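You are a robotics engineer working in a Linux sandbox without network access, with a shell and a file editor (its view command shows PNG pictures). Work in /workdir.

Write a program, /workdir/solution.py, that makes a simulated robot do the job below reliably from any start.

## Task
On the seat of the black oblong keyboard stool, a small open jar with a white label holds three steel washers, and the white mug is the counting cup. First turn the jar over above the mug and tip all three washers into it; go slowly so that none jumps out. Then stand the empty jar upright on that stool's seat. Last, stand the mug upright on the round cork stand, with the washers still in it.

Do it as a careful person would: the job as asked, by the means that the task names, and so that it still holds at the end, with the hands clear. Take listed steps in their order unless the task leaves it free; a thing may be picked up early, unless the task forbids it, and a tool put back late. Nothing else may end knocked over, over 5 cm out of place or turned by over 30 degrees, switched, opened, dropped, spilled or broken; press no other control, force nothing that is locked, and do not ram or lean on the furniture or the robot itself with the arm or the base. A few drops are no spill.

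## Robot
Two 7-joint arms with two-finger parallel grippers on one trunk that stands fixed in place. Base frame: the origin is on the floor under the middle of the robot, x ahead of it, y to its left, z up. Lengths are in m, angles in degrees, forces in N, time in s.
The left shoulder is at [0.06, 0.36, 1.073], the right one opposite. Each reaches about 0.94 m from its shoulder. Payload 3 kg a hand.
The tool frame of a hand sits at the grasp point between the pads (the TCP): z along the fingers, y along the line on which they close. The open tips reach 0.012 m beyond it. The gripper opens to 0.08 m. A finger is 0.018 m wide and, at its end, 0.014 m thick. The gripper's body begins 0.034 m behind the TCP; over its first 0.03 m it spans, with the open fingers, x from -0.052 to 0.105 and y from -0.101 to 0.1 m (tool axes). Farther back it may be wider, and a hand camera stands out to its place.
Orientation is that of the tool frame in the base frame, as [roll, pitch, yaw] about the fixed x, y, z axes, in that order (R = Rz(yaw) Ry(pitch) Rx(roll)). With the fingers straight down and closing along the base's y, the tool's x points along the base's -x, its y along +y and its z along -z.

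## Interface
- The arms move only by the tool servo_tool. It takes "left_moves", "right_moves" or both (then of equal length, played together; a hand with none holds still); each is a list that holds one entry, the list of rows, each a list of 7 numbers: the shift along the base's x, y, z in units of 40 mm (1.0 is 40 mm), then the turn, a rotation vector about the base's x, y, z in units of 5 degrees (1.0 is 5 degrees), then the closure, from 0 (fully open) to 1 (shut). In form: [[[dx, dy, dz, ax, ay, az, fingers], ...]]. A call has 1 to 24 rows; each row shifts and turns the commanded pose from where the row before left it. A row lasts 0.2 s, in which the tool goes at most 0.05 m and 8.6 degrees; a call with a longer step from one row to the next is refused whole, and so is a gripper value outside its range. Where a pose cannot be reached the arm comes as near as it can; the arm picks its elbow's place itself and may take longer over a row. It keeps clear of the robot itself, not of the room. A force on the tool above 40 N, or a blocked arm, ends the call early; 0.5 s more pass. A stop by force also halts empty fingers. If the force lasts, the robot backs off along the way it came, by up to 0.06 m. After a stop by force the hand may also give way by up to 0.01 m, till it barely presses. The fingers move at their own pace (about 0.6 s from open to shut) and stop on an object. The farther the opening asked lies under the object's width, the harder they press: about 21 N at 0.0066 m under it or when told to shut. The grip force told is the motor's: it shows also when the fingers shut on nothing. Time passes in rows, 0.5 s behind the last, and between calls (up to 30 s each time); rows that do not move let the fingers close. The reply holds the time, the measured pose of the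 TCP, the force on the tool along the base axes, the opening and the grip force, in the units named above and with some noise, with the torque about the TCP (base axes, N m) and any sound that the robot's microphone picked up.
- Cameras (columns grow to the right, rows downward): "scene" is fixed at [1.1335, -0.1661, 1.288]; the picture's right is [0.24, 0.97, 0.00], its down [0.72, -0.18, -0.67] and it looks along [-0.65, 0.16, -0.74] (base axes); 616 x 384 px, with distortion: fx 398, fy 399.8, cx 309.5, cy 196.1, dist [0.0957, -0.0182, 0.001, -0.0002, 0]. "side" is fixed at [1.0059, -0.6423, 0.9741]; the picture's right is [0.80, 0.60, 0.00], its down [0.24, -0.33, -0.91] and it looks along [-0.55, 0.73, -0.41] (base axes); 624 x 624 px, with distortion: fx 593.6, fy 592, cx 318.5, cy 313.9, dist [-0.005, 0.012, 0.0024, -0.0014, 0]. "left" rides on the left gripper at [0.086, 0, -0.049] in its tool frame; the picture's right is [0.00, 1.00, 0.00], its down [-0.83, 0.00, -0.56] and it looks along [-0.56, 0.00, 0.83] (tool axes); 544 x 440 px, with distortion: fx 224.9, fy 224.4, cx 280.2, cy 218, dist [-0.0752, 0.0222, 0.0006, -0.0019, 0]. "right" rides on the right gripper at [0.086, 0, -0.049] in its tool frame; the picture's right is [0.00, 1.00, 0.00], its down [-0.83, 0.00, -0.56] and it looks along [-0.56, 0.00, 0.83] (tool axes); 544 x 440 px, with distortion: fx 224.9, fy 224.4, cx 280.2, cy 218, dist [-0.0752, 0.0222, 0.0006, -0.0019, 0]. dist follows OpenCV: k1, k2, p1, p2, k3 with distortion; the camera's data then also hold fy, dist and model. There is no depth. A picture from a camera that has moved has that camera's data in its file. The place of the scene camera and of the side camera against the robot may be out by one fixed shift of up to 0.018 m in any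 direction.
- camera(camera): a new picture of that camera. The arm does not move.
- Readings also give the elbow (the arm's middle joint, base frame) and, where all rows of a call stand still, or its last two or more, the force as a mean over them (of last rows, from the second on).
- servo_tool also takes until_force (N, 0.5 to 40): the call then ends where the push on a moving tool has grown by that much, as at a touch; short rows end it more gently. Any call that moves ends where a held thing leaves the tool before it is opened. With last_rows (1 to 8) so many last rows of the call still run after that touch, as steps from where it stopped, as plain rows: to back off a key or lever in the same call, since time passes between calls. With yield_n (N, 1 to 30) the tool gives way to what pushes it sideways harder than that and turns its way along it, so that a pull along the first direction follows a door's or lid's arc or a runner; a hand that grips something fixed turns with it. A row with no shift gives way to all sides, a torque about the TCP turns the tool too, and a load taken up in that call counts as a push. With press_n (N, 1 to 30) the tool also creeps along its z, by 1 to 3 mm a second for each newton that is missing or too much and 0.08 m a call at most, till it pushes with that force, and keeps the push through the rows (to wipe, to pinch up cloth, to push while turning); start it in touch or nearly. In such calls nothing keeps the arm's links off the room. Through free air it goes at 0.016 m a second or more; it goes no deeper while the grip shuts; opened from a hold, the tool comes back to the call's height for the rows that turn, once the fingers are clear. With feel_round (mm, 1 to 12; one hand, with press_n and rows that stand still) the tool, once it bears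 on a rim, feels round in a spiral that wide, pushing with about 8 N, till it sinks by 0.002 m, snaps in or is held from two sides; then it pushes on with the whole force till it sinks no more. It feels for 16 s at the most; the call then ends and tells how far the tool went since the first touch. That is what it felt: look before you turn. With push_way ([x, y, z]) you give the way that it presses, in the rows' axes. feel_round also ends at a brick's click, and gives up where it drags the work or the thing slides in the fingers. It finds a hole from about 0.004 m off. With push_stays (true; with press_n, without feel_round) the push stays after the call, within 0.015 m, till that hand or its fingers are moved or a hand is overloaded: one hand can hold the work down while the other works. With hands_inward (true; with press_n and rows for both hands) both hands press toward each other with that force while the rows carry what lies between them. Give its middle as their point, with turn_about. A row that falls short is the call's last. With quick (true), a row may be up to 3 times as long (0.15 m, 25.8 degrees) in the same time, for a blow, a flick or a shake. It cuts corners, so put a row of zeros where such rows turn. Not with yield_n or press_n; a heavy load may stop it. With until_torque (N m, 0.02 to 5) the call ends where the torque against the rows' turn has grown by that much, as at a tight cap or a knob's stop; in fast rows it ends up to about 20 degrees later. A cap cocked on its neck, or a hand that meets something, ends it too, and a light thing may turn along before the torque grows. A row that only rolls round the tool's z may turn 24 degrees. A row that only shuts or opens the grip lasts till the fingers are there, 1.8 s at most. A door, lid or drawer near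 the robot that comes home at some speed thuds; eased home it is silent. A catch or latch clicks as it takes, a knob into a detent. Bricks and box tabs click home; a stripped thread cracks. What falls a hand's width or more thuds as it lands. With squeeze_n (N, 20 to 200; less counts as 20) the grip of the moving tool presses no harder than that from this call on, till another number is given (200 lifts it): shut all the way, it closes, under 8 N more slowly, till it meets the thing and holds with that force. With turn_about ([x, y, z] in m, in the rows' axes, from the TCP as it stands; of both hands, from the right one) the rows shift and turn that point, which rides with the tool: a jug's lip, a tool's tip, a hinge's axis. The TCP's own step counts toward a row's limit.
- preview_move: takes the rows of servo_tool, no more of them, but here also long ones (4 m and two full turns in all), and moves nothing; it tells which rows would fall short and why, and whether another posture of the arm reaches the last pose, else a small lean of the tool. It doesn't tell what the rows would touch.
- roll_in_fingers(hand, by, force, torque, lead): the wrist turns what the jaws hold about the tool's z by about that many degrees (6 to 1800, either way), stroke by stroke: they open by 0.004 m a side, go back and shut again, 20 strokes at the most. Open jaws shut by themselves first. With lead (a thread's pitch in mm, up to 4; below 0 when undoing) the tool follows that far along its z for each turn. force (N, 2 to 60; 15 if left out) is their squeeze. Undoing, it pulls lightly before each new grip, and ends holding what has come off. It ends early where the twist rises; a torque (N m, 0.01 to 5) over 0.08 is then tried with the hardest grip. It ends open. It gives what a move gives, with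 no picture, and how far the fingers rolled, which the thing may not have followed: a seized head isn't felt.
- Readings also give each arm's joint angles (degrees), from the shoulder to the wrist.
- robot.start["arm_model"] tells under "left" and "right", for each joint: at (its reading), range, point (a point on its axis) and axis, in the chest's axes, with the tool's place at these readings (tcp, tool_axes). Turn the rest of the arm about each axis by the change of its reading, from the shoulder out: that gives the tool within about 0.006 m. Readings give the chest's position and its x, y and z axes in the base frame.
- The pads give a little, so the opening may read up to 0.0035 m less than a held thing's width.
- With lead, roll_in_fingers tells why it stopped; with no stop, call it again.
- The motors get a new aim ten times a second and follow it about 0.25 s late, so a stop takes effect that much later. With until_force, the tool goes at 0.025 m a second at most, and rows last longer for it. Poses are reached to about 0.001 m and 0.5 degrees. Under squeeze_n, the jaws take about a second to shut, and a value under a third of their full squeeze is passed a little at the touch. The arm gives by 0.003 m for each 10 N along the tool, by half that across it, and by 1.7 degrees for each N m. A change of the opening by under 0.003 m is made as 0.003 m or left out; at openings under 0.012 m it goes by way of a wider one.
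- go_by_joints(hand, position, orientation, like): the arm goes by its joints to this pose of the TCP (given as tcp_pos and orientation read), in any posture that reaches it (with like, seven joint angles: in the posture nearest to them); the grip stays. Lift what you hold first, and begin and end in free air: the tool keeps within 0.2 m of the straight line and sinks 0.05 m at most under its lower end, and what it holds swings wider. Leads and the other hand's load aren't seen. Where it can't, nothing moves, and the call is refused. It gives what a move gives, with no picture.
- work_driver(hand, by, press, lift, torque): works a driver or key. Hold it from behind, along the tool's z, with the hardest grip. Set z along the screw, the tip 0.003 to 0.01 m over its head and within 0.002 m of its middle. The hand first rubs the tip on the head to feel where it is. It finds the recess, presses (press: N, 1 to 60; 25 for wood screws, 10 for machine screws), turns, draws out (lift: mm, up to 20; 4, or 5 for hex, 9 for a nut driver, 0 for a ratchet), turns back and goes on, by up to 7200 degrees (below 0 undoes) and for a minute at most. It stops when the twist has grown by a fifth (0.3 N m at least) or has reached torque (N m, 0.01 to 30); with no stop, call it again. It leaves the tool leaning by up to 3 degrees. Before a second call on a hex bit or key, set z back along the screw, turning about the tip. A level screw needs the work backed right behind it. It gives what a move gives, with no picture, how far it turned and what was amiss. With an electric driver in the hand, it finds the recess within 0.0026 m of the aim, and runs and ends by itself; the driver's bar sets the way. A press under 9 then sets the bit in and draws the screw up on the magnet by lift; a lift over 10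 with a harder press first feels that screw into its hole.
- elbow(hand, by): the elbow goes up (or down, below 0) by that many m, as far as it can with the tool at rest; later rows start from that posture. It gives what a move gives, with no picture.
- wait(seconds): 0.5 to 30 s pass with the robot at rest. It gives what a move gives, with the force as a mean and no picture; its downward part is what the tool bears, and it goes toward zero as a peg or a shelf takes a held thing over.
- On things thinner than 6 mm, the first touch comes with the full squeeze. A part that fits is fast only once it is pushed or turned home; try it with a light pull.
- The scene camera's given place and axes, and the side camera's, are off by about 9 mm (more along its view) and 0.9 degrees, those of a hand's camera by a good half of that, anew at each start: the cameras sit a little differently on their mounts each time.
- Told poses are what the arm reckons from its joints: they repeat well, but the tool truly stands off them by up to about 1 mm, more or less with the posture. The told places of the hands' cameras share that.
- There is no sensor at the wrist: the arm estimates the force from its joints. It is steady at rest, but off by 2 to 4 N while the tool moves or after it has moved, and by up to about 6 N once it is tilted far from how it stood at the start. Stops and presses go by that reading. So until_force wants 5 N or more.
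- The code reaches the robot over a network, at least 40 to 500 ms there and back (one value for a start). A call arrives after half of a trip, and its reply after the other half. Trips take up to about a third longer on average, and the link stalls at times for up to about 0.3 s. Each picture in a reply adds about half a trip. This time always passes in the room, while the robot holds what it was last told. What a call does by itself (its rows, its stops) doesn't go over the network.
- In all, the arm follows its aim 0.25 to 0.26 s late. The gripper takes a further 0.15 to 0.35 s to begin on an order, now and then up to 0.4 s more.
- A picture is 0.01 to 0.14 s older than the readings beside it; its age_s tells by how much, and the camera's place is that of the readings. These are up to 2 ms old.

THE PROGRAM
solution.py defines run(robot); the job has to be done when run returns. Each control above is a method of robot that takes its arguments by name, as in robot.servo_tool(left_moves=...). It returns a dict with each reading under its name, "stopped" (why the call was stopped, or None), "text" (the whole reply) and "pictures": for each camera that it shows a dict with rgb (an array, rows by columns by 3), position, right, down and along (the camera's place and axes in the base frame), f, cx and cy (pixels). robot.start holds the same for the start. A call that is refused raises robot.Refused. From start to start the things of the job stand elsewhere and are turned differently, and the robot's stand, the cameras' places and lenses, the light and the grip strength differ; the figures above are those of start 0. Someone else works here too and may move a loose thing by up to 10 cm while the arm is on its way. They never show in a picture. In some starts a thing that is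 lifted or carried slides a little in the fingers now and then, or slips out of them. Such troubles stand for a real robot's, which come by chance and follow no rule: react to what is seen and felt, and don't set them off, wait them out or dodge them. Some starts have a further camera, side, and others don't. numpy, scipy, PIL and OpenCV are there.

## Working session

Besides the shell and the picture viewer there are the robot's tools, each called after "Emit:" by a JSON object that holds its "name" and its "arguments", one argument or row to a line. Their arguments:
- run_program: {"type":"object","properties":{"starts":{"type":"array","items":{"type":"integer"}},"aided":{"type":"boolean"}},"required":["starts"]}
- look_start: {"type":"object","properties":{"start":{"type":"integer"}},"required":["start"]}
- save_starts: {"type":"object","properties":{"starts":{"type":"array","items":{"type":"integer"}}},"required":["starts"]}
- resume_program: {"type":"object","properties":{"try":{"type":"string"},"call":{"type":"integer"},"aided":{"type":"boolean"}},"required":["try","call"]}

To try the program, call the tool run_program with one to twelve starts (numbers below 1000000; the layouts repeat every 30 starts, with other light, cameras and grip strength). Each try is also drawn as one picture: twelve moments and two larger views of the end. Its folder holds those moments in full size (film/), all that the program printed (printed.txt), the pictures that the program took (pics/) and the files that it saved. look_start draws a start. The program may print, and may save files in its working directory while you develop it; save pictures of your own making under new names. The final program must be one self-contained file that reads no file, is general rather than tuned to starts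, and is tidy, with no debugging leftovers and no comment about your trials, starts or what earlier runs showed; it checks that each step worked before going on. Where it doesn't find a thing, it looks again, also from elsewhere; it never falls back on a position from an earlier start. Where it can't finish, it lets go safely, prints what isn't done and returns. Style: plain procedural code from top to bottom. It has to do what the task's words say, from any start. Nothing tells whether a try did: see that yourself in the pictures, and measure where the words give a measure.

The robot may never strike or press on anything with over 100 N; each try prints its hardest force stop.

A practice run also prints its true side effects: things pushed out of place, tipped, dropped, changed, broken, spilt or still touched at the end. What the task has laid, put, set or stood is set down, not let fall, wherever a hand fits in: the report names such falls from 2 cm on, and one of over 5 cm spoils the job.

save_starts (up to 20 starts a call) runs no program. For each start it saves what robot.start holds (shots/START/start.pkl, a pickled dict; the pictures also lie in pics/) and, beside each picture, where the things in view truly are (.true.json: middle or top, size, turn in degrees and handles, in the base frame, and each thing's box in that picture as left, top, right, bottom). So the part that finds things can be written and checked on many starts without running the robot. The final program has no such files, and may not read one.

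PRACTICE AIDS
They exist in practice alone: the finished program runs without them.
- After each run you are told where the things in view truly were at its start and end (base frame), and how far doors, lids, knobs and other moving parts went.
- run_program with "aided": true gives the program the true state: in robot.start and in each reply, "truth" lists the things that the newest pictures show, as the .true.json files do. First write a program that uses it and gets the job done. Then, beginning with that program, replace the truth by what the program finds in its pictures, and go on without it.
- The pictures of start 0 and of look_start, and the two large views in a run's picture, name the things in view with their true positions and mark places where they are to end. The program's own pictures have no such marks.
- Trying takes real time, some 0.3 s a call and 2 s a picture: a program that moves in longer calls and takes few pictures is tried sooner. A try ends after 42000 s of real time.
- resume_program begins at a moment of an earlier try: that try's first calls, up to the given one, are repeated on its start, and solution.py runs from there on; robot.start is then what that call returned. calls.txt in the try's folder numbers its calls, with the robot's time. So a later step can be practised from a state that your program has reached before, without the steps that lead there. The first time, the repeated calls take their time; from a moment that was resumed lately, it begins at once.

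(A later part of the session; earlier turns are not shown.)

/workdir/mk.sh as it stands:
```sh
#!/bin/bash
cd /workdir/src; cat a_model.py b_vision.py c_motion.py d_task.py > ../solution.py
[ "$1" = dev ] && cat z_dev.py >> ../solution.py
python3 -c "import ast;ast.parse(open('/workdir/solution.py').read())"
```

```bash
cd /workdir && ./mk.sh && wc -l solution.py && cat solution.py | sed -n 1,420p
```

```text
1058 solution.py
"""Tips the washers from the jar into the mug, stands the jar on the seat and the mug on the cork stand.

The hand cameras follow three circles of known size: the mug's rim, the white ring on the jar's neck and
the top of the stand. The right hand handles the jar, the left hand the mug, and the free hand watches.
A pose is a pair (position, rotation matrix). A thing's pose has its origin in the middle of its circle,
z along its axis and, for the mug, x toward the handle.
"""
import cv2
import numpy as np
from scipy.optimize import least_squares
from scipy.spatial.transform import Rotation

STEPS = ("tipping the washers into the mug", "standing the empty jar on the seat", "standing the mug on the stand")
UP = np.array([0.0, 0.0, 1.0])
HANDS = ("left", "right")
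SIDE = {"left": 1, "right": -1}
CAMERA = np.array([0.086, 0.0, -0.049])
# The gripper's body as boxes in the tool frame, the palm first.
HAND_BODY = [((-0.023, 0.023), (-0.101, 0.101), (-0.064, -0.034)), ((-0.032, 0.032), (-0.104, 0.104), (-0.125, -0.064)),
             ((-0.052, -0.02), (-0.02, 0.02), (-0.08, -0.038)), ((-0.046, 0.046), (-0.046, 0.046), (-0.25, -0.1)),
             ((0.068, 0.105), (-0.016, 0.016), (-0.075, -0.034)), ((0.03, 0.07), (-0.008, 0.008), (-0.1, -0.06))]
# Each arm's working posture, and the azimuth and pitch at which its hand watches.
POSTURE = {"left": [20, 50, 0, 90, 0, 0, -165], "right": [6, 70, 7, 76, 121, 30, 9]}
GAZE = {"left": (-25, 65), "right": (40, 45)}

# Each circle's radius, half its thickness and its height over the thing's foot.
RING = {"mug": (0.0379, 0.0021, 0.095), "jar": (0.0229, 0.0017, 0.0695), "stand": (0.0495, 0.0, 0.02),
        "washer": (0.0088, 0.003, 0.003)}
# Each thing's outline, as heights over its foot and the radii there.
SHAPE = {"mug": ([0, 0.097], [0.04, 0.04]), "jar": ([0, 0.056, 0.072, 0.086], [0.029, 0.029, 0.0255, 0.023]),
         "stand": ([0, 0.02], [0.05, 0.05])}
HANDLE = ((0.04, 0.077), (-0.008, 0.008), (-0.08, -0.007))
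MUG_TAPER = 0.018
MOUTH_RADIUS, MOUTH_HEIGHT = 0.0205, 0.0165

# The pour: the hand's roll and pitch, and how far the jar's lip stays beside and before the mug's axis.
POUR = np.array([(0, 16, 0.125, 0.0), (45, 16, 0.075, 0.0), (90, 16, 0.015, 0.0), (105, 15, 0.008, 0.0),
                 (120, 13, 0.007, 0.003), (135, 10, 0.007, 0.007), (150, 8, 0.006, 0.009), (165, 5, 0.004, 0.009)])
JAR_GRIP_HEIGHT, JAR_GRIP_WIDTH = 0.046, 0.057
OPEN, AJAR, SHUT = 0.0, 0.55, 1.0

now = {}      # the newest readings
aim = {}      # hand: commanded pose
closure = {}  # hand: commanded closure
mount = {}    # hand: shift and turn of its camera against the told place
first = {}    # thing: pose in which it was first seen
place = {}    # thing: pose in which it was last seen
stood = {}    # thing: pose in which it was last grasped
held = {}     # hand: (thing, its pose in the tool frame)


# ---------------------------------------------------------------- geometry

def unit(v):
    return v / (np.linalg.norm(v, axis=-1, keepdims=True) + 1e-12)


def level(v):
    return unit(v * [1, 1, 0])


def heading(degrees):
    return np.array([np.cos(np.radians(degrees)), np.sin(np.radians(degrees)), 0.0])


def turn_onto(a, b):
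    normal = np.cross(a, b)
    return Rotation.from_rotvec(unit(normal) * np.arctan2(np.linalg.norm(normal), a @ b)).as_matrix()


def facing(azimuth, pitch, roll=0.0):
    """The tool's rotation with the fingers toward azimuth, pitched down, and the camera on top at roll 0."""
    z = heading(azimuth) * np.cos(np.radians(pitch)) - UP * np.sin(np.radians(pitch))
    y = heading(azimuth - 90)
    return np.column_stack([np.cross(y, z), y, z]) @ Rotation.from_euler("z", roll, degrees=True).as_matrix()


def compose(a, b):
    return a[0] + a[1] @ b[0], a[1] @ b[1]


def inverse(pose):
    return -pose[1].T @ pose[0], pose[1].T


def shifted(pose, by):
    return pose[0] + by, pose[1]


def placed(pose, points):
    return pose[0] + points @ pose[1].T


def distance(a, b):
    return np.linalg.norm(a[0] - b[0])


def lean(pose):
    return np.degrees(np.arccos(np.clip(pose[1][2, 2], -1, 1)))


def between(start, poses, step, turn):
    """Poses along straight legs through the given ones, at most step (m) and turn (degrees) apart."""
    result = []
    for end in poses:
        rotation = Rotation.from_matrix(end[1] @ start[1].T).as_rotvec()
        count = int(np.ceil(max(distance(start, end) / step, np.degrees(np.linalg.norm(rotation)) / turn, 1e-9)))
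        for share in np.arange(1, count + 1) / count:
            result.append((start[0] + share * (end[0] - start[0]),
                           Rotation.from_rotvec(share * rotation).as_matrix() @ start[1]))
        start = end
    return result


def circle(radius, count):
    angle = np.arange(count) * 2 * np.pi / count
    return radius * np.column_stack([np.cos(angle), np.sin(angle), np.zeros(count)])


def box_points(box, step):
    ticks = [np.linspace(a, b, int(np.ceil(abs(b - a) / step)) + 1) for a, b in box]
    grid = np.stack(np.meshgrid(*ticks, indexing="ij"), -1)
    outside = np.ones(grid.shape[:3], bool)
    outside[1:-1, 1:-1, 1:-1] = False
    return grid[outside]


def hand_parts(width, step):
    """Points on the fingers, the palm and then the other parts of a hand, in the tool frame."""
    boxes = []
    for side in (1, -1):
        boxes.append(((-0.009, 0.009), (side * width / 2, side * (width / 2 + 0.015)), (-0.01, 0.012)))
        boxes.append(((-0.0105, 0.0105), (side * (width / 2 + 0.003), side * (width / 2 + 0.027)), (-0.034, -0.012)))
    return [box_points(box, step) for box in boxes + HAND_BODY]


def hand_points(width):
    return np.vstack(hand_parts(width, 0.009))


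def thing_parts(thing):
    heights, radii = SHAPE[thing]
    body = np.vstack([circle(np.interp(h, heights, radii), 32) + UP * (h - RING[thing][2])
                      for h in np.linspace(0, heights[-1], 13)])
    return [body, box_points(HANDLE, 0.008)] if thing == "mug" else [body]


def thing_points(thing, pose):
    return placed(pose, np.vstack(thing_parts(thing)))


def foot(thing, pose):
    return pose[0] - RING[thing][2] * pose[1][:, 2]


def gap(points, things, hollow=False):
    """The least distance from the points to these standing things."""
    least = 1.0
    for thing in set(things) & set(place):
        local = placed(inverse(place[thing]), points)
        heights, radii = SHAPE[thing]
        radial = np.hypot(local[:, 0], local[:, 1]) - radii[0]
        if hollow and thing == "mug":
            radial = np.abs(radial + RING["mug"][1]) - RING["mug"][1]
        over = local[:, 2] + RING[thing][2] - heights[-1]
        least = min(least, np.hypot(np.maximum(radial, 0), np.maximum(over, 0)).min())
        if thing == "mug":
            low, high = np.array(HANDLE).T
            least = min(least, np.linalg.norm(local - np.clip(local, low, high), axis=1).min())
    return least


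def clearance(points, poses, things, hollow=False):
    """The least gap of tool-frame points on their way through the poses."""
    way = poses[:1] + between(poses[0], poses[1:], 0.012, 6)
    return gap(np.vstack([placed(pose, points) for pose in way]), things, hollow)


# ---------------------------------------------------------------- pictures

def tool_pose(hand):
    return (np.array(now[hand + "_tcp_pos"]),
            Rotation.from_euler("xyz", now[hand + "_orientation"], degrees=True).as_matrix())


def camera_pose(view):
    axes = np.array([view["right"], view["down"], view["along"]]).T
    error = mount[view["hand"]]
    return view["position"] + axes @ error[:3], axes @ cv2.Rodrigues(error[3:])[0]


def project(view, points):
    eye, axes = camera_pose(view)
    local = (points - eye) @ axes
    depth = np.maximum(local[..., 2], 1e-4)
    x, y = np.clip(local[..., 0] / depth, -3, 3), np.clip(local[..., 1] / depth, -3, 3)
    k1, k2, p1, p2, k3 = view.get("dist", np.zeros(5))
    r2 = x * x + y * y
    k = 1 + r2 * (k1 + r2 * (k2 + r2 * k3))
    u = view["f"] * (x * k + 2 * p1 * x * y + p2 * (r2 + 2 * x * x)) + view["cx"]
    v = view.get("fy", view["f"]) * (y * k + p1 * (r2 + 2 * y * y) + 2 * p2 * x * y) + view["cy"]
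    return np.stack([u, v], -1)


def sample(image, pixels):
    return cv2.remap(image, pixels.astype(np.float32), None, cv2.INTER_LINEAR, borderMode=cv2.BORDER_CONSTANT)


def unhidden(view, parts):
    """A mask of the picture without these convex parts."""
    eye, axes = camera_pose(view)
    mask = np.ones(view["rgb"].shape[:2], np.float32)
    for points in parts:
        ahead = points[unit(points - eye) @ axes[:, 2] > 0.35]
        if len(ahead) > 2:
            cv2.fillConvexPoly(mask, cv2.convexHull(project(view, ahead).astype(np.int32)), 0)
    return cv2.erode(mask, np.ones((9, 9)), borderValue=0)


def make_view(picture, hand):
    """Adds to a picture, for each thing, a grey picture in which it is bright, and the mask of the hands."""
    view = dict(picture, hand=hand)
    rgb = picture["rgb"].astype(np.float32)
    soft = cv2.GaussianBlur(rgb, (0, 0), 0.8)
    warmth = np.maximum(soft[..., 0] - soft[..., 2], 0)
    white = cv2.GaussianBlur(rgb.min(2), (0, 0), 0.6)
    view["mug"] = view["washer"] = np.log(white + 40)
    view["jar"] = np.log(np.maximum(white - warmth, 0.25 * white) + 40)
    red, green, blue = np.moveaxis(np.log(soft + 25), 2, 0)
    view["stand"] = 2 * (green - blue) - 2 * np.maximum(red - green - 0.4, 0) + 0.5 * np.log(soft.mean(2) + 40)
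    parts = []
    for other in HANDS:
        own = hand_parts(now[other + "_width"], 0.012)[:5 if other == hand else None]
        parts += [placed(tool_pose(other), points) for points in own]
    view["free"] = unhidden(view, parts)
    return view


def look(robot, hand):
    view = make_view(robot.camera(camera=hand)["pictures"][hand], hand)
    for other, (thing, in_hand) in held.items():
        place[thing] = compose(tool_pose(other), in_hand)
    return view


def past(view, *things):
    """The view with these things masked too."""
    parts = [placed(place[thing], points) for thing in things for points in thing_parts(thing)]
    return dict(view, free=view["free"] * unhidden(view, parts))


def square(centre, reach, step=0.002):
    x, y = np.mgrid[-reach:reach:step, -reach:reach:step]
    return centre + np.stack([x, y, 0 * x], -1)


def ring_scores(view, thing, grid):
    """For each point of a level grid, how well the picture's edges fit the thing's circle there (up to 1)."""
    radius, half, _ = RING[thing]
    step = grid[1, 0, 0] - grid[0, 0, 0]
    pixels = project(view, grid)
    plan = sample(view[thing], pixels)
    free = (sample(view["free"], pixels) > 0.99).astype(np.float32)
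    gx, gy = np.gradient(cv2.GaussianBlur(plan, (0, 0), 0.6))
    weight = free / (np.hypot(gx, gy) + 0.05)
    cells = int((radius + 0.008) / step)
    dx, dy = np.mgrid[-cells:cells + 1, -cells:cells + 1] * step + 1e-9
    r = np.hypot(dx, dy)
    inner, outer = (np.exp(-0.5 * ((r - radius - side * (half + 0.0006)) / 0.0012) ** 2) for side in (-1, 1))
    kernel = -outer if thing == "stand" else inner - outer
    kernel /= np.abs(kernel).sum()
    seen, along_x, along_y = (cv2.filter2D(image, -1, part.astype(np.float32), borderType=cv2.BORDER_CONSTANT)
                              for image, part in ((free, np.abs(kernel)), (gx * weight, kernel * dx / r),
                                                  (gy * weight, kernel * dy / r)))
    return (along_x + along_y) / np.maximum(seen, 0.7)


def peaks(score, grid, count):
    score, found = score.copy(), []
    for _ in range(count):
        found.append(grid.reshape(-1, 3)[score.argmax()])
        score[np.linalg.norm(grid - found[-1], axis=-1) < 0.015] = -1
    return found


def wall_outline(view, pose):
    """Like outline, for the two lines in which the mug's wall ends."""
    eye = placed(inverse(pose), camera_pose(view)[0])
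    off_axis = np.hypot(eye[0], eye[1])
    depth = np.tile(np.linspace(0.008, 0.085, 16), 2)[:, None]
    angle = np.arctan2(eye[1], eye[0]) + np.repeat([1, -1], 16) * np.arccos(0.04 / max(off_axis, 0.04))
    out = np.column_stack([np.cos(angle), np.sin(angle), np.zeros(32)])
    return placed(pose, (0.04 - MUG_TAPER * depth) * out - depth * UP), out @ pose[1].T, np.full(32, off_axis > 0.06)


def outline(view, thing, pose):
    """Points on the edges that a thing shows, the way to their dark side, and which of them are clear."""
    radius, half, height = RING[thing]
    axis, out = pose[1][:, 2], circle(1.0, 72) @ pose[1].T
    points = pose[0] + radius * out
    ray = unit(points - camera_pose(view)[0])
    far = np.sum(out * ray, 1) > 0
    across = unit(np.cross(np.cross(axis, out), ray))
    across *= np.sign(np.sum(across * out, 1, keepdims=True))
    if thing == "stand":
        return points - np.outer(~far, axis) * height, across, np.ones(72, bool)
    points, across = np.r_[points + half * across, points - half * across], np.r_[across, -across]
    if thing == "jar":
        return points, across, np.ones(144, bool)
    wall, outward, clear = wall_outline(view, pose)
    return np.r_[points, wall], np.r_[across, outward], np.r_[far, ~far, clear]


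def find_edges(view, thing, pose, reach):
    """The bright-to-dark edges within reach (pixels) of the circle's outline."""
    points, dark_side, clear = outline(view, thing, pose)
    pixels = project(view, points)
    normal = unit(project(view, points + 1e-4 * dark_side) - pixels)
    offsets = np.arange(-reach - 1, reach + 1.01, 0.25)
    lines = pixels[:, None] + offsets[:, None] * normal[:, None]
    profile = np.exp(sample(view[thing], lines))
    fall = (profile[:, :-4] - profile[:, 4:]) / profile.mean(1, keepdims=True)
    offsets, rows = offsets[2:-2], np.arange(len(pixels))
    best = np.argmax(fall * np.exp(-0.5 * (offsets / reach) ** 2), 1)
    for _ in range(2):
        best = np.clip(best, 1, len(offsets) - 2)
        best += np.argmax(fall[rows[:, None], best[:, None] + [-1, 0, 1]], 1) - 1
    clear = clear & (sample(view["free"], lines).min(1) > 0.99)
    strength = np.maximum(fall[rows, best], 0)
    found = clear & (strength > 0.025) & (np.abs(offsets[best]) < reach + 0.3)
    return {"view": view, "thing": thing, "pixels": pixels + offsets[best, None] * normal, "normal": normal,
            "weight": found * strength / (strength + 0.05), "clear": clear}


def edge_errors(edges, pose):
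    pixels = project(edges["view"], outline(edges["view"], edges["thing"], pose)[0])
    return np.sum((pixels - edges["pixels"]) * edges["normal"], 1)


def misfit(edges, pose, scale):
    """Weighted edge errors, in which those far beyond scale (pixels) count little."""
    errors = edge_errors(edges, pose)
    return edges["weight"] * errors / np.sqrt(np.hypot(1, errors / scale) + 0.25 * (errors / scale) ** 2)


def varied(pose, x):
    return pose[0] + x[:3], pose[1] @ cv2.Rodrigues(np.r_[x[3:], 0.0])[0]


def fit_ring(view, thing, guess, slack=0.005, sway=0.05):
    """Fits the circle near a guess that is good to about slack (m) and sway (radians).

    Returns its pose and how much of its outline the picture bears out (up to 1)."""
    sigma, x = np.array([slack] * 3 + [sway] * 2), np.zeros(5)
    millimetre = 0.001 * view["f"] / np.linalg.norm(guess[0] - camera_pose(view)[0])
    for reach in np.maximum([4, 3, 2.4, 1.5], np.array([5, 2.8, 1.7, 1]) * millimetre):
        edges = find_edges(view, thing, varied(guess, x), reach)
        x = least_squares(lambda y: np.r_[misfit(edges, varied(guess, y), max(0.6, reach / 4)), y / sigma], x,
                          x_scale=sigma, max_nfev=8).x
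    pose = varied(guess, x)
    fits = np.abs(edge_errors(edges, pose)) < max(0.9, 0.45 * millimetre)
    least = 70 if thing == "jar" else 35
    return pose, np.sum(fits * np.minimum(edges["weight"] / 0.6, 1)) / max(edges["clear"].sum(), least)


def find(view, thing, reach=0.13):
    """The pose of an upright thing at or around its last place, or None."""
    last = place[thing]
    pose, support = fit_ring(view, thing, last, slack=0.003)
    for rise in (0, RING["stand"][2], -RING["stand"][2]) if thing == "mug" else (0,):
        if support < 0.7:
            grid = square(last[0] + rise * UP, reach + RING[thing][0])
            score = ring_scores(view, thing, grid) * (np.linalg.norm(grid - last[0], axis=-1) < reach)
            fits = [fit_ring(view, thing, (centre, last[1])) for centre in peaks(score, grid, 3)]
            pose, support = max(fits + [(pose, support)], key=lambda fit: fit[1])
    return pose if support > 0.55 and lean(pose) < 15 else None


def find_in_hand(view, hand):
    """The held thing's pose in the tool frame, sought along the way it would slide, or None."""
    thing = held[hand][0]
    last = place[thing]
    guesses = [shifted(last, slide * last[1][:, 2]) for slide in np.arange(-0.036, 0.02, 0.002)]
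    guesses.sort(key=lambda guess: -find_edges(view, thing, guess, 2)["weight"].mean())
    pose, support = max((fit_ring(view, thing, guess, slack=0.003, sway=0.08) for guess in [last] + guesses[:3]),
                        key=lambda fit: fit[1])
    return compose(inverse(tool_pose(hand)), pose) if support > 0.55 else None


def with_handle(view, pose):
    """The mug's pose, turned about its axis till x points at the bright bar of the handle."""
    arc = np.array([(0.048, 0, -0.011), (0.054, 0, -0.011), (0.06, 0, -0.014), (0.066, 0, -0.02), (0.07, 0, -0.03)])
    poses = [(pose[0], pose[1] @ cv2.Rodrigues(UP * angle)[0]) for angle in np.radians(np.arange(0, 360, 3))]
    middle, one_side, other_side = (
        sample(view["mug"], project(view, np.array([placed(turned, arc + [0, side, 0]) for turned in poses])))
        for side in (0, 0.012, -0.012))
    contrast = (middle - np.maximum(one_side, other_side)).mean(1)
    return poses[np.argmax(contrast + np.roll(contrast, 1) + np.roll(contrast, -1))]


def rough_places(views):
    """Searches the space before the robot for the three circles, standing at one common height."""
    best_total, best = 0, {}
    for seat in np.arange(0.38, 0.58, 0.012):
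        total, found = 0, {}
        for thing in SHAPE:
            grid = square(np.array([0.65, 0, seat + RING[thing][2]]), 0.45)[50:-50]
            score = sum(cv2.dilate(ring_scores(view, thing, grid), np.ones((9, 9))) for view in views)
            score = cv2.GaussianBlur(score, (0, 0), 1.5)
            total += score.max()
            if score.max() > (1.0 if thing == "stand" else 0.7):
                found[thing] = (peaks(score, grid, 1)[0], np.eye(3))
        if total > best_total:
            best_total, best = total, found
    return best


def calibrate(views):
    """Fits the mounts of both hand cameras and the poses of the things to all views together."""
    sightings = []
```

```bash
cd /workdir && sed -n 420,760p solution.py
```

```text
    sightings = []
    for thing in list(place):
        seen = [(view, find(view, thing)) for view in views]
        seen = [(view, pose) for view, pose in seen if pose]
        if seen:
            place[thing] = seen[-1][1]
            sightings += [find_edges(view, thing, pose, 1.5) for view, pose in seen
                          if distance(pose, place[thing]) < 0.03]
        else:
            del place[thing]
    guesses = dict(place)
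    sigma = np.r_[np.tile([0.005] * 3 + [0.009] * 3, 2), np.tile([0.03] * 3 + [0.1] * 2, len(guesses))]

    def cost(x, scale):
        mount.update(zip(HANDS, x[:12].reshape(2, 6)))
        for thing, part in zip(guesses, x[12:].reshape(-1, 5)):
            place[thing] = varied(guesses[thing], part)
        return np.concatenate([x / sigma] + [misfit(edges, place[edges["thing"]], scale) for edges in sightings])

    x = np.zeros(len(sigma))
    for scale in (5.0, 0.6):
        x = least_squares(cost, x, x_scale=sigma, max_nfev=10, args=(scale,)).x
    cost(x, 0.6)


def bottom_contrast(view, pose):
    """How far the brightest patch of the jar's bottom, seen through its mouth, stands out from the rest."""
    eye = placed(inverse(pose), camera_pose(view)[0])
    points = square(UP * (0.007 - RING["jar"][2]), 0.024, 0.001).reshape(-1, 3)
    points = points[np.hypot(points[:, 0], points[:, 1]) < 0.023]
    for height in (0.0, MOUTH_HEIGHT):
        crossing = points + (eye - points) * (height - points[:, 2:]) / (eye[2] - points[:, 2:])
        points = points[np.hypot(crossing[:, 0], crossing[:, 1]) < MOUTH_RADIUS - 0.0015]
    if len(points) < 300:
        return None
    dark, bright = np.percentile(sample(view["washer"], project(view, placed(pose, points))[None]), [40, 97])
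    return bright - dark


def washer_score(view, centre, reach):
    """How well the best place within reach of the centre, at its height, looks like a washer."""
    grid = square(centre, reach + 0.02, 0.001)
    return ring_scores(view, "washer", grid)[np.linalg.norm(grid - centre, axis=-1) < reach].max()


# ---------------------------------------------------------------- moving

def rows_through(hand, poses):
    rows, last = [], aim[hand]
    for pose in poses:
        turn = Rotation.from_matrix(pose[1] @ last[1].T).as_rotvec(degrees=True)
        rows.append([*map(float, (pose[0] - last[0]) / 0.04), *map(float, turn / 5), closure[hand]])
        last = pose
    return rows


def reachable(robot, hand, poses):
    reply = robot.preview_move(**{hand + "_moves": [rows_through(hand, poses)]})
    return "fall short" not in reply["text"]


def below(hand):
    """The pose under the held thing, as high as it stood before."""
    thing, in_hand = held[hand]
    return np.r_[compose(tool_pose(hand), in_hand)[0][:2], stood[thing][0][2]], stood[thing][1]


def glide(robot, hand, poses, step=0.025, turn=6, **options):
    """Moves through the poses with step (m) and turn (degrees) a row. Tells whether it got there."""
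    way = between(aim[hand], poses, step, turn)
    for row in range(0, len(way), 24):
        part = way[row:row + 24]
        now.update(robot.servo_tool(**{hand + "_moves": [rows_through(hand, part)]}, **options))
        aim[hand] = part[-1]
        if hand in held and ("left the tool" in (now["stopped"] or "") or now[hand + "_width"] < 0.002):
            print("The", held[hand][0], "has slipped out of the fingers.")
            place[held[hand][0]] = below(hand)
            del held[hand]
        if now["stopped"] or distance(tool_pose(hand), aim[hand]) > 0.006:
            aim[hand] = tool_pose(hand)
            return False
    return True


def swing(robot, hand, pose):
    """Brings an arm into its working posture, in free air."""
    angles = Rotation.from_matrix(pose[1]).as_euler("xyz", degrees=True)
    now.update(robot.go_by_joints(hand=hand, position=pose[0].tolist(), orientation=angles.tolist(),
                                  like=POSTURE[hand]))
    aim[hand] = tool_pose(hand)


def set_fingers(robot, hand, value):
    if hand in held:
        thing, in_hand = held.pop(hand)
        place[thing] = compose(tool_pose(hand), in_hand)
    closure[hand] = value
    glide(robot, hand, [aim[hand]])


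def others(hand):
    return [thing for thing in place if hand not in held or thing != held[hand][0]]


def load_points(hand):
    """Points on the hand and on what it holds, in the tool frame."""
    points = hand_points(now[hand + "_width"])
    return np.vstack([points, thing_points(*held[hand])]) if hand in held else points


def travel(robot, hand, goal, step=0.025, turn=6):
    """Goes to the goal, straight or else as low over the things as is clear."""
    start, points, things = aim[hand], load_points(hand), others(hand)
    margin = min(0.015, clearance(points, [start], things), clearance(points, [goal], things)) - 0.002
    way = [start, goal]
    for rise in np.arange(0, 0.2, 0.015):
        if clearance(points, way[-3:-1] if len(way) > 2 else way, things) >= max(margin, 0.003):
            break
        top = max(start[0][2], goal[0][2]) + rise
        way = [start] + [shifted(pose, UP * (top - pose[0][2])) for pose in (start, goal)] + [goal]
    return glide(robot, hand, way[1:], step, turn)


def camera_at(position, azimuth, pitch):
    rotation = facing(azimuth, pitch)
    return position - rotation @ CAMERA, rotation


def watch_from(robot, hand, position):
    return travel(robot, hand, camera_at(position, *GAZE[hand]), step=0.035, turn=7)


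def park(robot, hand, farther=0.0):
    """Puts a free hand to its own side, from where it sees the mug."""
    side, mug, jar = SIDE[hand], place["mug"][0], place["jar"][0]
    out = max(side * mug[1] + 0.13, side * jar[1] + (0.2 if hand == "left" else 0.02)) + farther
    return watch_from(robot, hand, np.array([mug[0], side * out, mug[2] + 0.25]))


def inspect(robot, hand, thing, height=0.18):
    """Looks down on a thing, from other places too if need be, and notes its pose. Returns the view or None."""
    offsets = [(0, 0, 0), (0, 0, 0.1), (0, 0.08, 0.07), (0, -0.08, 0.07), (-0.08, 0, 0.07), (0.06, 0, 0.07)]
    offset = offsets.pop(0)
    for _ in range(9):
        over = place[thing][0]
        watch_from(robot, hand, over + UP * height + offset)
        view = look(robot, hand)
        pose = find(past(view, "mug") if thing == "stand" else view, thing, reach=0.2 if any(offset) else 0.13)
        if pose:
            place[thing] = with_handle(view, pose) if thing == "mug" else pose
            if np.linalg.norm(pose[0] - over - offset) < 0.02:
                return view
            offset = (0, 0, 0)
        elif offsets:
            offset = offsets.pop(0)
        else:
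            break
    print("I cannot find the", thing, "standing upright.")
    return None


def note(view, thing):
    """Notes the thing's pose if the view shows it, and tells whether it does."""
    pose = find(view, thing)
    place[thing] = pose or place[thing]
    return bool(pose)


def confirmed(view, thing):
    """Notes the thing's pose and tells whether it is seen where it was."""
    last = place[thing]
    return note(view, thing) and distance(place[thing], last) < 0.006


def grasp(robot, hand, thing, widths):
    set_fingers(robot, hand, SHUT)
    if widths[0] < now[hand + "_width"] < widths[1]:
        held[hand] = (thing, compose(inverse(tool_pose(hand)), place[thing]))
        stood[thing] = place[thing]
    return hand in held


def measure_hold(robot, hand):
    """Looks how the held thing sits in the fingers now. Returns the view, or None where it is not seen."""
    for _ in range(2):
        if hand in held:
            view = look(robot, hand)
            in_hand = find_in_hand(view, hand)
            if in_hand:
                held[hand] = (held[hand][0], in_hand)
                place[held[hand][0]] = compose(tool_pose(hand), in_hand)
                return view
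    return None


def hand_for(hand, goal, rotation):
    """The tool pose near this rotation that brings the held thing's circle and axis to those of the goal."""
    centre, frame = held[hand][1]
    rotation = turn_onto(rotation @ frame[:, 2], goal[1][:, 2]) @ rotation
    return goal[0] - rotation @ centre, rotation


def lower(robot, hand, goal, tolerance):
    """Lowers the held thing toward the goal till it bears on something. Tells whether that is at the goal."""
    thing = held[hand][0]
    for _ in range(3):
        target = shifted(hand_for(hand, goal, aim[hand][1]), -0.015 * UP)
        touched = not glide(robot, hand, [target], step=0.002, until_force=6)
        measure_hold(robot, hand)
        if hand not in held or not touched:
            break
        if place[thing][0][2] < goal[0][2] + tolerance:
            return True
        glide(robot, hand, [shifted(aim[hand], 0.004 * UP)])
    return False


def lower_to_touch(robot, hand):
    """Lowers a thing that is still held straight down, onto whatever is under it."""
    if hand in held:
        height = compose(tool_pose(hand), held[hand][1])[0][2] - below(hand)[0][2]
        glide(robot, hand, [shifted(aim[hand], -(height + 0.02) * UP)], step=0.002, until_force=6)


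# ---------------------------------------------------------------- finding the things

def survey(robot):
    """Finds the things and calibrates the hand cameras on them. Tells whether jar and mug were found."""
    views = [look(robot, hand) for hand in HANDS]
    place.update(rough_places(views))
    for x, y in ((0.1, -0.05), (-0.12, 0.1)):
        if "mug" not in place or "jar" not in place:
            for hand in HANDS:
                glide(robot, hand, [shifted(aim[hand], np.array([x, SIDE[hand] * y, 0.01]))])
            views = [look(robot, hand) for hand in HANDS]
            place.update(rough_places(views))
    if "mug" not in place or "jar" not in place:
        return False
    mug, jar = place["mug"][0], place["jar"][0]
    stations = {"left": [camera_at(mug + [0, 0.1, 0.26], -25, 65), camera_at(mug + [0, -0.03, 0.19], -35, 55),
                         camera_at(mug + [0.04, 0.09, 0.17], -15, 82)],
                "right": [camera_at(jar + [0, 0, 0.29], 40, 45), camera_at(jar + [0, 0.03, 0.21], 30, 62),
                          camera_at(jar + [-0.06, -0.08, 0.2], 50, 16)]}
    for hand in HANDS:
        swing(robot, hand, stations[hand][0])
        for station in stations[hand]:
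            glide(robot, hand, [station], step=0.035, turn=7)
            views.append(look(robot, hand))
        park(robot, hand)
    calibrate(views)
    first.update(place)
    return "mug" in place and "jar" in place


# ---------------------------------------------------------------- handling the jar

def jar_grasp(pose, azimuth):
    """The tool's way to a jar in this pose, from above and behind, ending in the grasp."""
    rotation = turn_onto(UP, pose[1][:, 2]) @ facing(azimuth, 16)
    back = -level(rotation[:, 2])
    hold = (foot("jar", pose) + JAR_GRIP_HEIGHT * pose[1][:, 2] + 0.004 * back, rotation)
    return [shifted(hold, 0.07 * back + 0.1 * UP), shifted(hold, 0.06 * back + 0.02 * UP), hold]


def choose_grasp(robot, poses):
    """The first of these jar poses that the open hand can reach with room to spare, and from which azimuth."""
    points, choices = hand_points(0.08), []
    for rank, pose in enumerate(poses):
        for azimuth in range(-40, 101, 10):
            room = clearance(points, jar_grasp(pose, azimuth), ("mug", "stand"))
            if room > 0.002:
                choices.append((0.001 * rank + 0.00005 * abs(azimuth - 48) - min(room, 0.012), rank, azimuth))
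    for _, rank, azimuth in sorted(choices)[:20]:
        way = jar_grasp(poses[rank], azimuth)
        if reachable(robot, "right", [way[0], way[2]]):
            return poses[rank], azimuth
    return None, None


def release_jar(robot):
    set_fingers(robot, "right", OPEN)
    pose = aim["right"]
    back = -level(pose[1][:, 2])
    glide(robot, "right", [shifted(pose, 0.06 * back + 0.02 * UP), shifted(pose, 0.07 * back + 0.1 * UP)], step=0.015)


def take_jar(robot, azimuth):
    """Grasps the jar from the side and lifts it a little away from the mug. Tells whether it is held."""
    pose = place["jar"]
    way = jar_grasp(pose, azimuth)
    if not (travel(robot, "right", way[0]) and confirmed(look(robot, "right"), "jar")
            and confirmed(look(robot, "left"), "mug")):
        return False
    if not (glide(robot, "right", way[1:2], step=0.02) and confirmed(look(robot, "right"), "jar")):
        return False
    hold = jar_grasp((place["jar"][0], pose[1]), azimuth)[2]
    if not (glide(robot, "right", [hold], step=0.005, until_force=12) and confirmed(look(robot, "right"), "jar")
            and grasp(robot, "right", "jar", (0.052, 0.062))):
        release_jar(robot)
        return False
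    mug = thing_points("mug", place["mug"])
    away = level(pose[0] - mug[np.argmin(np.linalg.norm(mug - pose[0], axis=1))])
    lift = [shifted(hold, 0.003 * away + 0.008 * UP), shifted(hold, 0.012 * away + 0.025 * UP)]
    return glide(robot, "right", lift, step=0.006)


def pour_way(in_hand, azimuth):
    """Tool poses that turn the jar over with its lip as low over the mug as is clear, their rolls and rises."""
    rim = place["mug"][0]
    seat = foot("mug", place["mug"])[2]
    centre, frame = in_hand
    hand, jar = hand_points(JAR_GRIP_WIDTH), thing_points("jar", in_hand)
    rolls, poses, rises = np.arange(0, POUR[-1, 0] + 1, 7.5), [], []
    for roll in rolls:
        pitch, beside, before = (np.interp(roll, POUR[:, 0], POUR[:, k]) for k in (1, 2, 3))
        rotation = facing(azimuth, pitch, -roll)
        axis = rotation @ frame[:, 2]
        downhill = unit(axis * axis[2] - UP) * min(1, roll / 60)
        lip = rotation @ centre + MOUTH_HEIGHT * axis + MOUTH_RADIUS * downhill
        pose = (rim + 0.014 * UP + beside * heading(azimuth - 90) - before * heading(azimuth) - lip, rotation)
        rise = 0.0
        while True:
            hand_at, jar_at = (placed(shifted(pose, rise * UP), points) for points in (hand, jar))
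            if (gap(hand_at, ("mug", "stand")) > 0.004 and gap(jar_at, ("mug", "stand")) > 0.0115
                    and min(hand_at[:, 2].min(), jar_at[:, 2].min()) > seat + 0.02):
                break
            rise += 0.003
        poses.append(pose)
        rises.append(rise)
    rises = [max(rises[max(k - 1, 0):k + 2]) if roll < 100 else rises[k] for k, roll in enumerate(rolls)]
    return [shifted(pose, rise * UP) for pose, rise in zip(poses, rises)], rolls, np.array(rises)


def choose_pour(robot, in_hand):
    """The azimuth from which the jar, held like this, can be turned over lowest, or None."""
    choices = []
    for azimuth in range(-18, 61, 6):
        way, rolls, rises = pour_way(in_hand, azimuth)
        choices.append((rises[rolls > 110].mean() + 0.0001 * abs(azimuth - 18), azimuth, way))
    for _, azimuth, way in sorted(choices, key=lambda choice: choice[0]):
        if reachable(robot, "right", way):
```

```bash
cd /workdir && sed -n 760,1100p solution.py
```

```text
        if reachable(robot, "right", way):
            return azimuth
    return None


def jar_sits_well(robot):
    """Tells whether the pads still lie on the jar's straight wall."""
    measure_hold(robot, "right")
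    if "right" not in held or now["right_width"] < JAR_GRIP_WIDTH - 0.003:
        return False
    grip_height = placed(inverse(held["right"][1]), np.zeros(3))[2] + RING["jar"][2]
    return abs(grip_height - JAR_GRIP_HEIGHT) < 0.009


def tip_jar(robot):
    """Turns the jar over above the mug and upright again. Tells whether it went all the way."""
    azimuth = choose_pour(robot, held["right"][1])
    if azimuth is None:
        return False
    way, _, _ = pour_way(held["right"][1], azimuth)
    if not (travel(robot, "right", way[0], step=0.01, turn=4) and jar_sits_well(robot)
            and confirmed(past(look(robot, "left"), "jar"), "mug")):
        return False
    way, rolls, _ = pour_way(held["right"][1], azimuth)
    flat = np.searchsorted(rolls, 91)
    tipped = (glide(robot, "right", way[:flat], step=0.012, turn=4)
              and confirmed(past(look(robot, "left"), "jar"), "mug")
              and glide(robot, "right", way[flat:], step=0.004, turn=1.5))
    if tipped:
        now.update(robot.wait(seconds=1.5))
    back = way[::-1]
    if not tipped:
        height = place["mug"][0][2] + 0.13
        back = [shifted(pose, UP * (height - pose[0][2])) for pose in (aim["right"], way[0])]
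    if not glide(robot, "right", back, step=0.012, turn=4):
        glide(robot, "right", [shifted(aim["right"], 0.08 * UP), shifted(way[0], 0.12 * UP)], step=0.012, turn=4)
    return tipped


def choose_spot(robot):
    """A free place for the jar near one where a thing has stood, and the azimuth from which to reach it."""
    offsets = np.vstack([np.zeros(3)] + [circle(radius, 12) for radius in (0.012, 0.025, 0.04)])
    for spot in (first["jar"], stood["jar"], (foot("mug", first["mug"]) + RING["jar"][2] * UP, first["mug"][1])):
        around = [shifted(spot, turn_onto(UP, spot[1][:, 2]) @ offset) for offset in offsets]
        room = np.array([gap(thing_points("jar", pose), ("mug", "stand")) for pose in around])
        order = np.argsort(2 * np.linalg.norm(offsets, axis=1) - np.minimum(room, 0.04))
        pose, azimuth = choose_grasp(robot, [around[k] for k in order if room[k] > 0.022][:8])
        if pose:
            return pose, azimuth
    return None, None


def bring_jar_back(robot):
    """Brings a held jar just over a free place of the seat. Returns that place or None."""
    if "right" not in held:
        return None
    note(past(look(robot, "left"), "jar"), "mug")
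    spot, azimuth = choose_spot(robot)
    measure_hold(robot, "right")
    if spot is None or "right" not in held:
        return None
    over = shifted(hand_for("right", spot, facing(azimuth, 16)), 0.02 * UP)
    return spot if travel(robot, "right", over, step=0.01, turn=4) else None


def jar_is_empty(view):
    contrast = view and bottom_contrast(view, place["jar"])
    return contrast is not None and contrast < 0.4


def pour_out(robot):
    """Tips the held jar till it looks empty or has to be grasped anew. Returns the place under it or None."""
    spot = below("right")
    for _ in range(3):
        if not jar_sits_well(robot):
            break
        tipped = tip_jar(robot)
        spot = bring_jar_back(robot)
        if not tipped or spot is None or jar_is_empty(measure_hold(robot, "right")):
            break
    return spot


def let_go_of_jar(robot, spot=None):
    """Sets a held jar down on the seat and takes the open hand away."""
    for _ in range(3):
        spot = spot or bring_jar_back(robot)
        if spot and "right" in held and lower(robot, "right", spot, 0.015):
            break
        spot = None
    else:
        lower_to_touch(robot, "right")
    if closure["right"] != OPEN:
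        release_jar(robot)


# ---------------------------------------------------------------- handling the mug

def on_stand():
    """The mug's pose in the middle of the stand."""
    centre, frame = place["stand"]
    return centre + RING["mug"][2] * frame[:, 2], frame


def mug_pinch(azimuth, pitch, side, depth):
    rim, frame = place["mug"]
    rotation = turn_onto(UP, frame[:, 2]) @ facing(azimuth, pitch)
    return rim - side * RING["mug"][0] * rotation[:, 1] - depth * frame[:, 2], rotation


def choose_pinch(robot, hand, goal):
    """A deep pinch on the mug's wall that has room and is within reach, here and at the goal, or None."""
    points = hand_points(0.08 * (1 - AJAR))
    for side in (1, -1):
        for pitch, depth in ((78, 0.023), (68, 0.018)):
            for azimuth in SIDE[hand] * np.array([-25, -10, -40, 5, -55, 20]):
                pinch = mug_pinch(azimuth, pitch, side, depth)
                there = shifted(pinch, goal[0] - place["mug"][0])
                if (clearance(points, [shifted(pinch, 0.06 * UP), pinch], place, hollow=True) > 0.002
                        and gap(placed(there, points), ["jar"]) > 0.005
                        and reachable(robot, hand, [pinch, shifted(there, 0.025 * UP), there])):
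                    return azimuth, pitch, side, depth
    return None


def take_mug(robot, hand, choice):
    """Pinches the mug's wall from above. Tells whether it is held."""
    closure[hand] = AJAR
    return (travel(robot, hand, shifted(mug_pinch(*choice), 0.06 * UP)) and confirmed(look(robot, hand), "mug")
            and glide(robot, hand, [mug_pinch(*choice)], step=0.005, until_force=12)
            and confirmed(look(robot, hand), "mug") and grasp(robot, hand, "mug", (0.002, 0.012)))


def carry_mug(robot, hand, spot):
    """Carries the mug to a spot of the seat, or else to the stand, checking hold and stand before each leg.

    A mug that has slid too far is lowered on the way. Tells whether it stands on something."""
    for leg in range(8):
        if not measure_hold(robot, hand):
            return False
        in_place = spot or any(confirmed(past(look(robot, other), "mug"), "stand") for other in HANDS)
        goal = spot or on_stand()
        to_go = (goal[0] - place["mug"][0]) * [1, 1, 0]
        pinch_depth = -placed(inverse(held[hand][1]), np.zeros(3))[2]
        if pinch_depth < 0.012 and gap(thing_points("mug", below(hand)), ("jar", "stand")) > 0.005:
            return lower(robot, hand, below(hand), 0.008)
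        if leg and in_place and np.linalg.norm(to_go) < 0.005 and lower(robot, hand, goal, 0.008):
            return True
        if hand not in held:
            return False
        over = shifted(hand_for(hand, goal, aim[hand][1]), 0.022 * UP)
        if leg == 0:
            over = shifted(aim[hand], UP * max(over[0][2] - aim[hand][0][2], 0.02))
        elif np.linalg.norm(to_go) > 0.125:
            over = shifted(over, -0.105 * unit(to_go))
        travel(robot, hand, over, step=0.01, turn=3)
    return False


def let_go_of_mug(robot, hand, standing=False):
    """Takes the hand off the mug, after setting it back on the seat if it still hangs in the fingers."""
    if hand in held and not standing:
        travel(robot, hand, shifted(hand_for(hand, stood["mug"], aim[hand][1]), 0.04 * UP), step=0.01, turn=3)
        lower_to_touch(robot, hand)
    set_fingers(robot, hand, AJAR)
    glide(robot, hand, [shifted(aim[hand], 0.07 * UP)], step=0.012)
    closure[hand] = OPEN


def move_mug(robot, hand, spot=None):
    """Has a go at standing the mug on a spot of the seat, or else on the stand. Tells whether the hand can."""
    choice = choose_pinch(robot, hand, spot or on_stand())
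    if choice:
        let_go_of_mug(robot, hand, standing=take_mug(robot, hand, choice) and carry_mug(robot, hand, spot))
    return bool(choice)


def move_mug_aside(robot):
    """Has a go at setting the mug between its first place and the stand, well clear of the jar."""
    along = (first.get("stand", first["mug"])[0] - first["mug"][0]) * [1, 1, 0]
    spots = [(first["mug"][0] + share * along, turn_onto(place["mug"][1][:, 2], UP) @ place["mug"][1])
             for share in (0, 0.15, 0.3, 0.45)]
    spots = [spot for spot in spots if distance(spot, place["mug"]) > 0.02
             and gap(thing_points("mug", spot), ("jar", "stand")) > 0.008]
    if not spots:
        return False
    spot = max(spots, key=lambda spot: min(gap(thing_points("mug", spot), ["jar"]), 0.045))
    for hand, other in (HANDS, HANDS[::-1]):
        park(robot, other, farther=0.2 if hand == "right" else 0.0)
        if move_mug(robot, hand, spot):
            park(robot, hand)
            return True
    return False


# ---------------------------------------------------------------- the steps

def empty_jar(robot):
    """Tips the jar out over the mug and sets it down. Tells whether it is seen standing empty."""
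    for _ in range(10):
        if inspect(robot, "left", "mug") is None:
            return False
        park(robot, "left")
        view = inspect(robot, "right", "jar")
        if view is None or jar_is_empty(view):
            park(robot, "right")
            return view is not None
        pose, azimuth = choose_grasp(robot, [place["jar"]])
        if pose and choose_pour(robot, compose(inverse(jar_grasp(pose, azimuth)[2]), pose)) is not None:
            let_go_of_jar(robot, pour_out(robot) if take_jar(robot, azimuth) else None)
            park(robot, "right")
        elif not move_mug_aside(robot):
            print("There is no room to take the jar and turn it over above the mug.")
            return False
    return False


def washers_are_in_mug(robot):
    """Tells whether washers are seen in the mug and none on the seat around it."""
    for height in (0.18, 0.15):
        view = inspect(robot, "left", "mug", height)
        if view is None:
            return False
        bottom = foot("mug", place["mug"])
        if (washer_score(view, bottom + 0.009 * UP, 0.026) > 0.3
                and washer_score(past(view, "mug", "jar"), bottom, 0.18) < 0.6):
            return True
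    return False


def find_stand(robot):
    """Looks for the stand at its last place and then on both sides of the mug."""
    seat = foot("mug", place["mug"])
    guesses = [place["stand"]] if "stand" in place else []
    for guess in guesses + [(seat + [0, y, RING["stand"][2]], np.eye(3)) for y in (0.16, -0.04)]:
        place["stand"] = guess
        if inspect(robot, "left", "stand", height=0.27):
            return True
    del place["stand"]
    return False


def mug_is_on_stand():
    return "stand" in place and distance(place["mug"], on_stand()) < 0.018


def stand_mug(robot):
    """Stands the mug on the cork stand. Tells whether it is seen there once the hand is clear."""
    for _ in range(10):
        if inspect(robot, "left", "mug") is None:
            return False
        view = past(look(robot, "right"), "mug")
        note(view, "jar")
        if mug_is_on_stand():
            note(view, "stand")
        if not (mug_is_on_stand() or find_stand(robot)):
            return False
        if mug_is_on_stand():
            park(robot, "left")
            if confirmed(look(robot, "left"), "mug"):
                return True
        elif not (move_mug(robot, "left") or move_mug_aside(robot)):
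            print("No hand can take the mug to the stand.")
            return False
    return False


def do_steps(robot, done):
    """Works through the steps and marks in done those that are seen to hold."""
    if not survey(robot):
        print("I cannot find the jar and the mug.")
        return
    done[1] = empty_jar(robot)
    done[0] = done[1] and washers_are_in_mug(robot)
    done[2] = done[0] and stand_mug(robot)
    park(robot, "left")
    if done[2] and not note(look(robot, "right"), "jar"):
        done[1] = inspect(robot, "right", "jar") is not None
        park(robot, "right")


def run(robot):
    for store in (now, first, place, held):
        store.clear()
    now.update(robot.start)
    for hand in HANDS:
        aim[hand], closure[hand], mount[hand] = tool_pose(hand), OPEN, np.zeros(6)
    done = [False] * len(STEPS)
    try:
        do_steps(robot, done)
    except robot.Refused as refusal:
        print("A call was refused:", refusal)
        for hand, (thing, _) in list(held.items()):
            if thing == "jar":
                let_go_of_jar(robot)
            else:
                let_go_of_mug(robot, hand)
    undone = [step for step, holds in zip(STEPS, done) if not holds]
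    print("Not done: " + "; ".join(undone) + "." if undone else "All done.")
```

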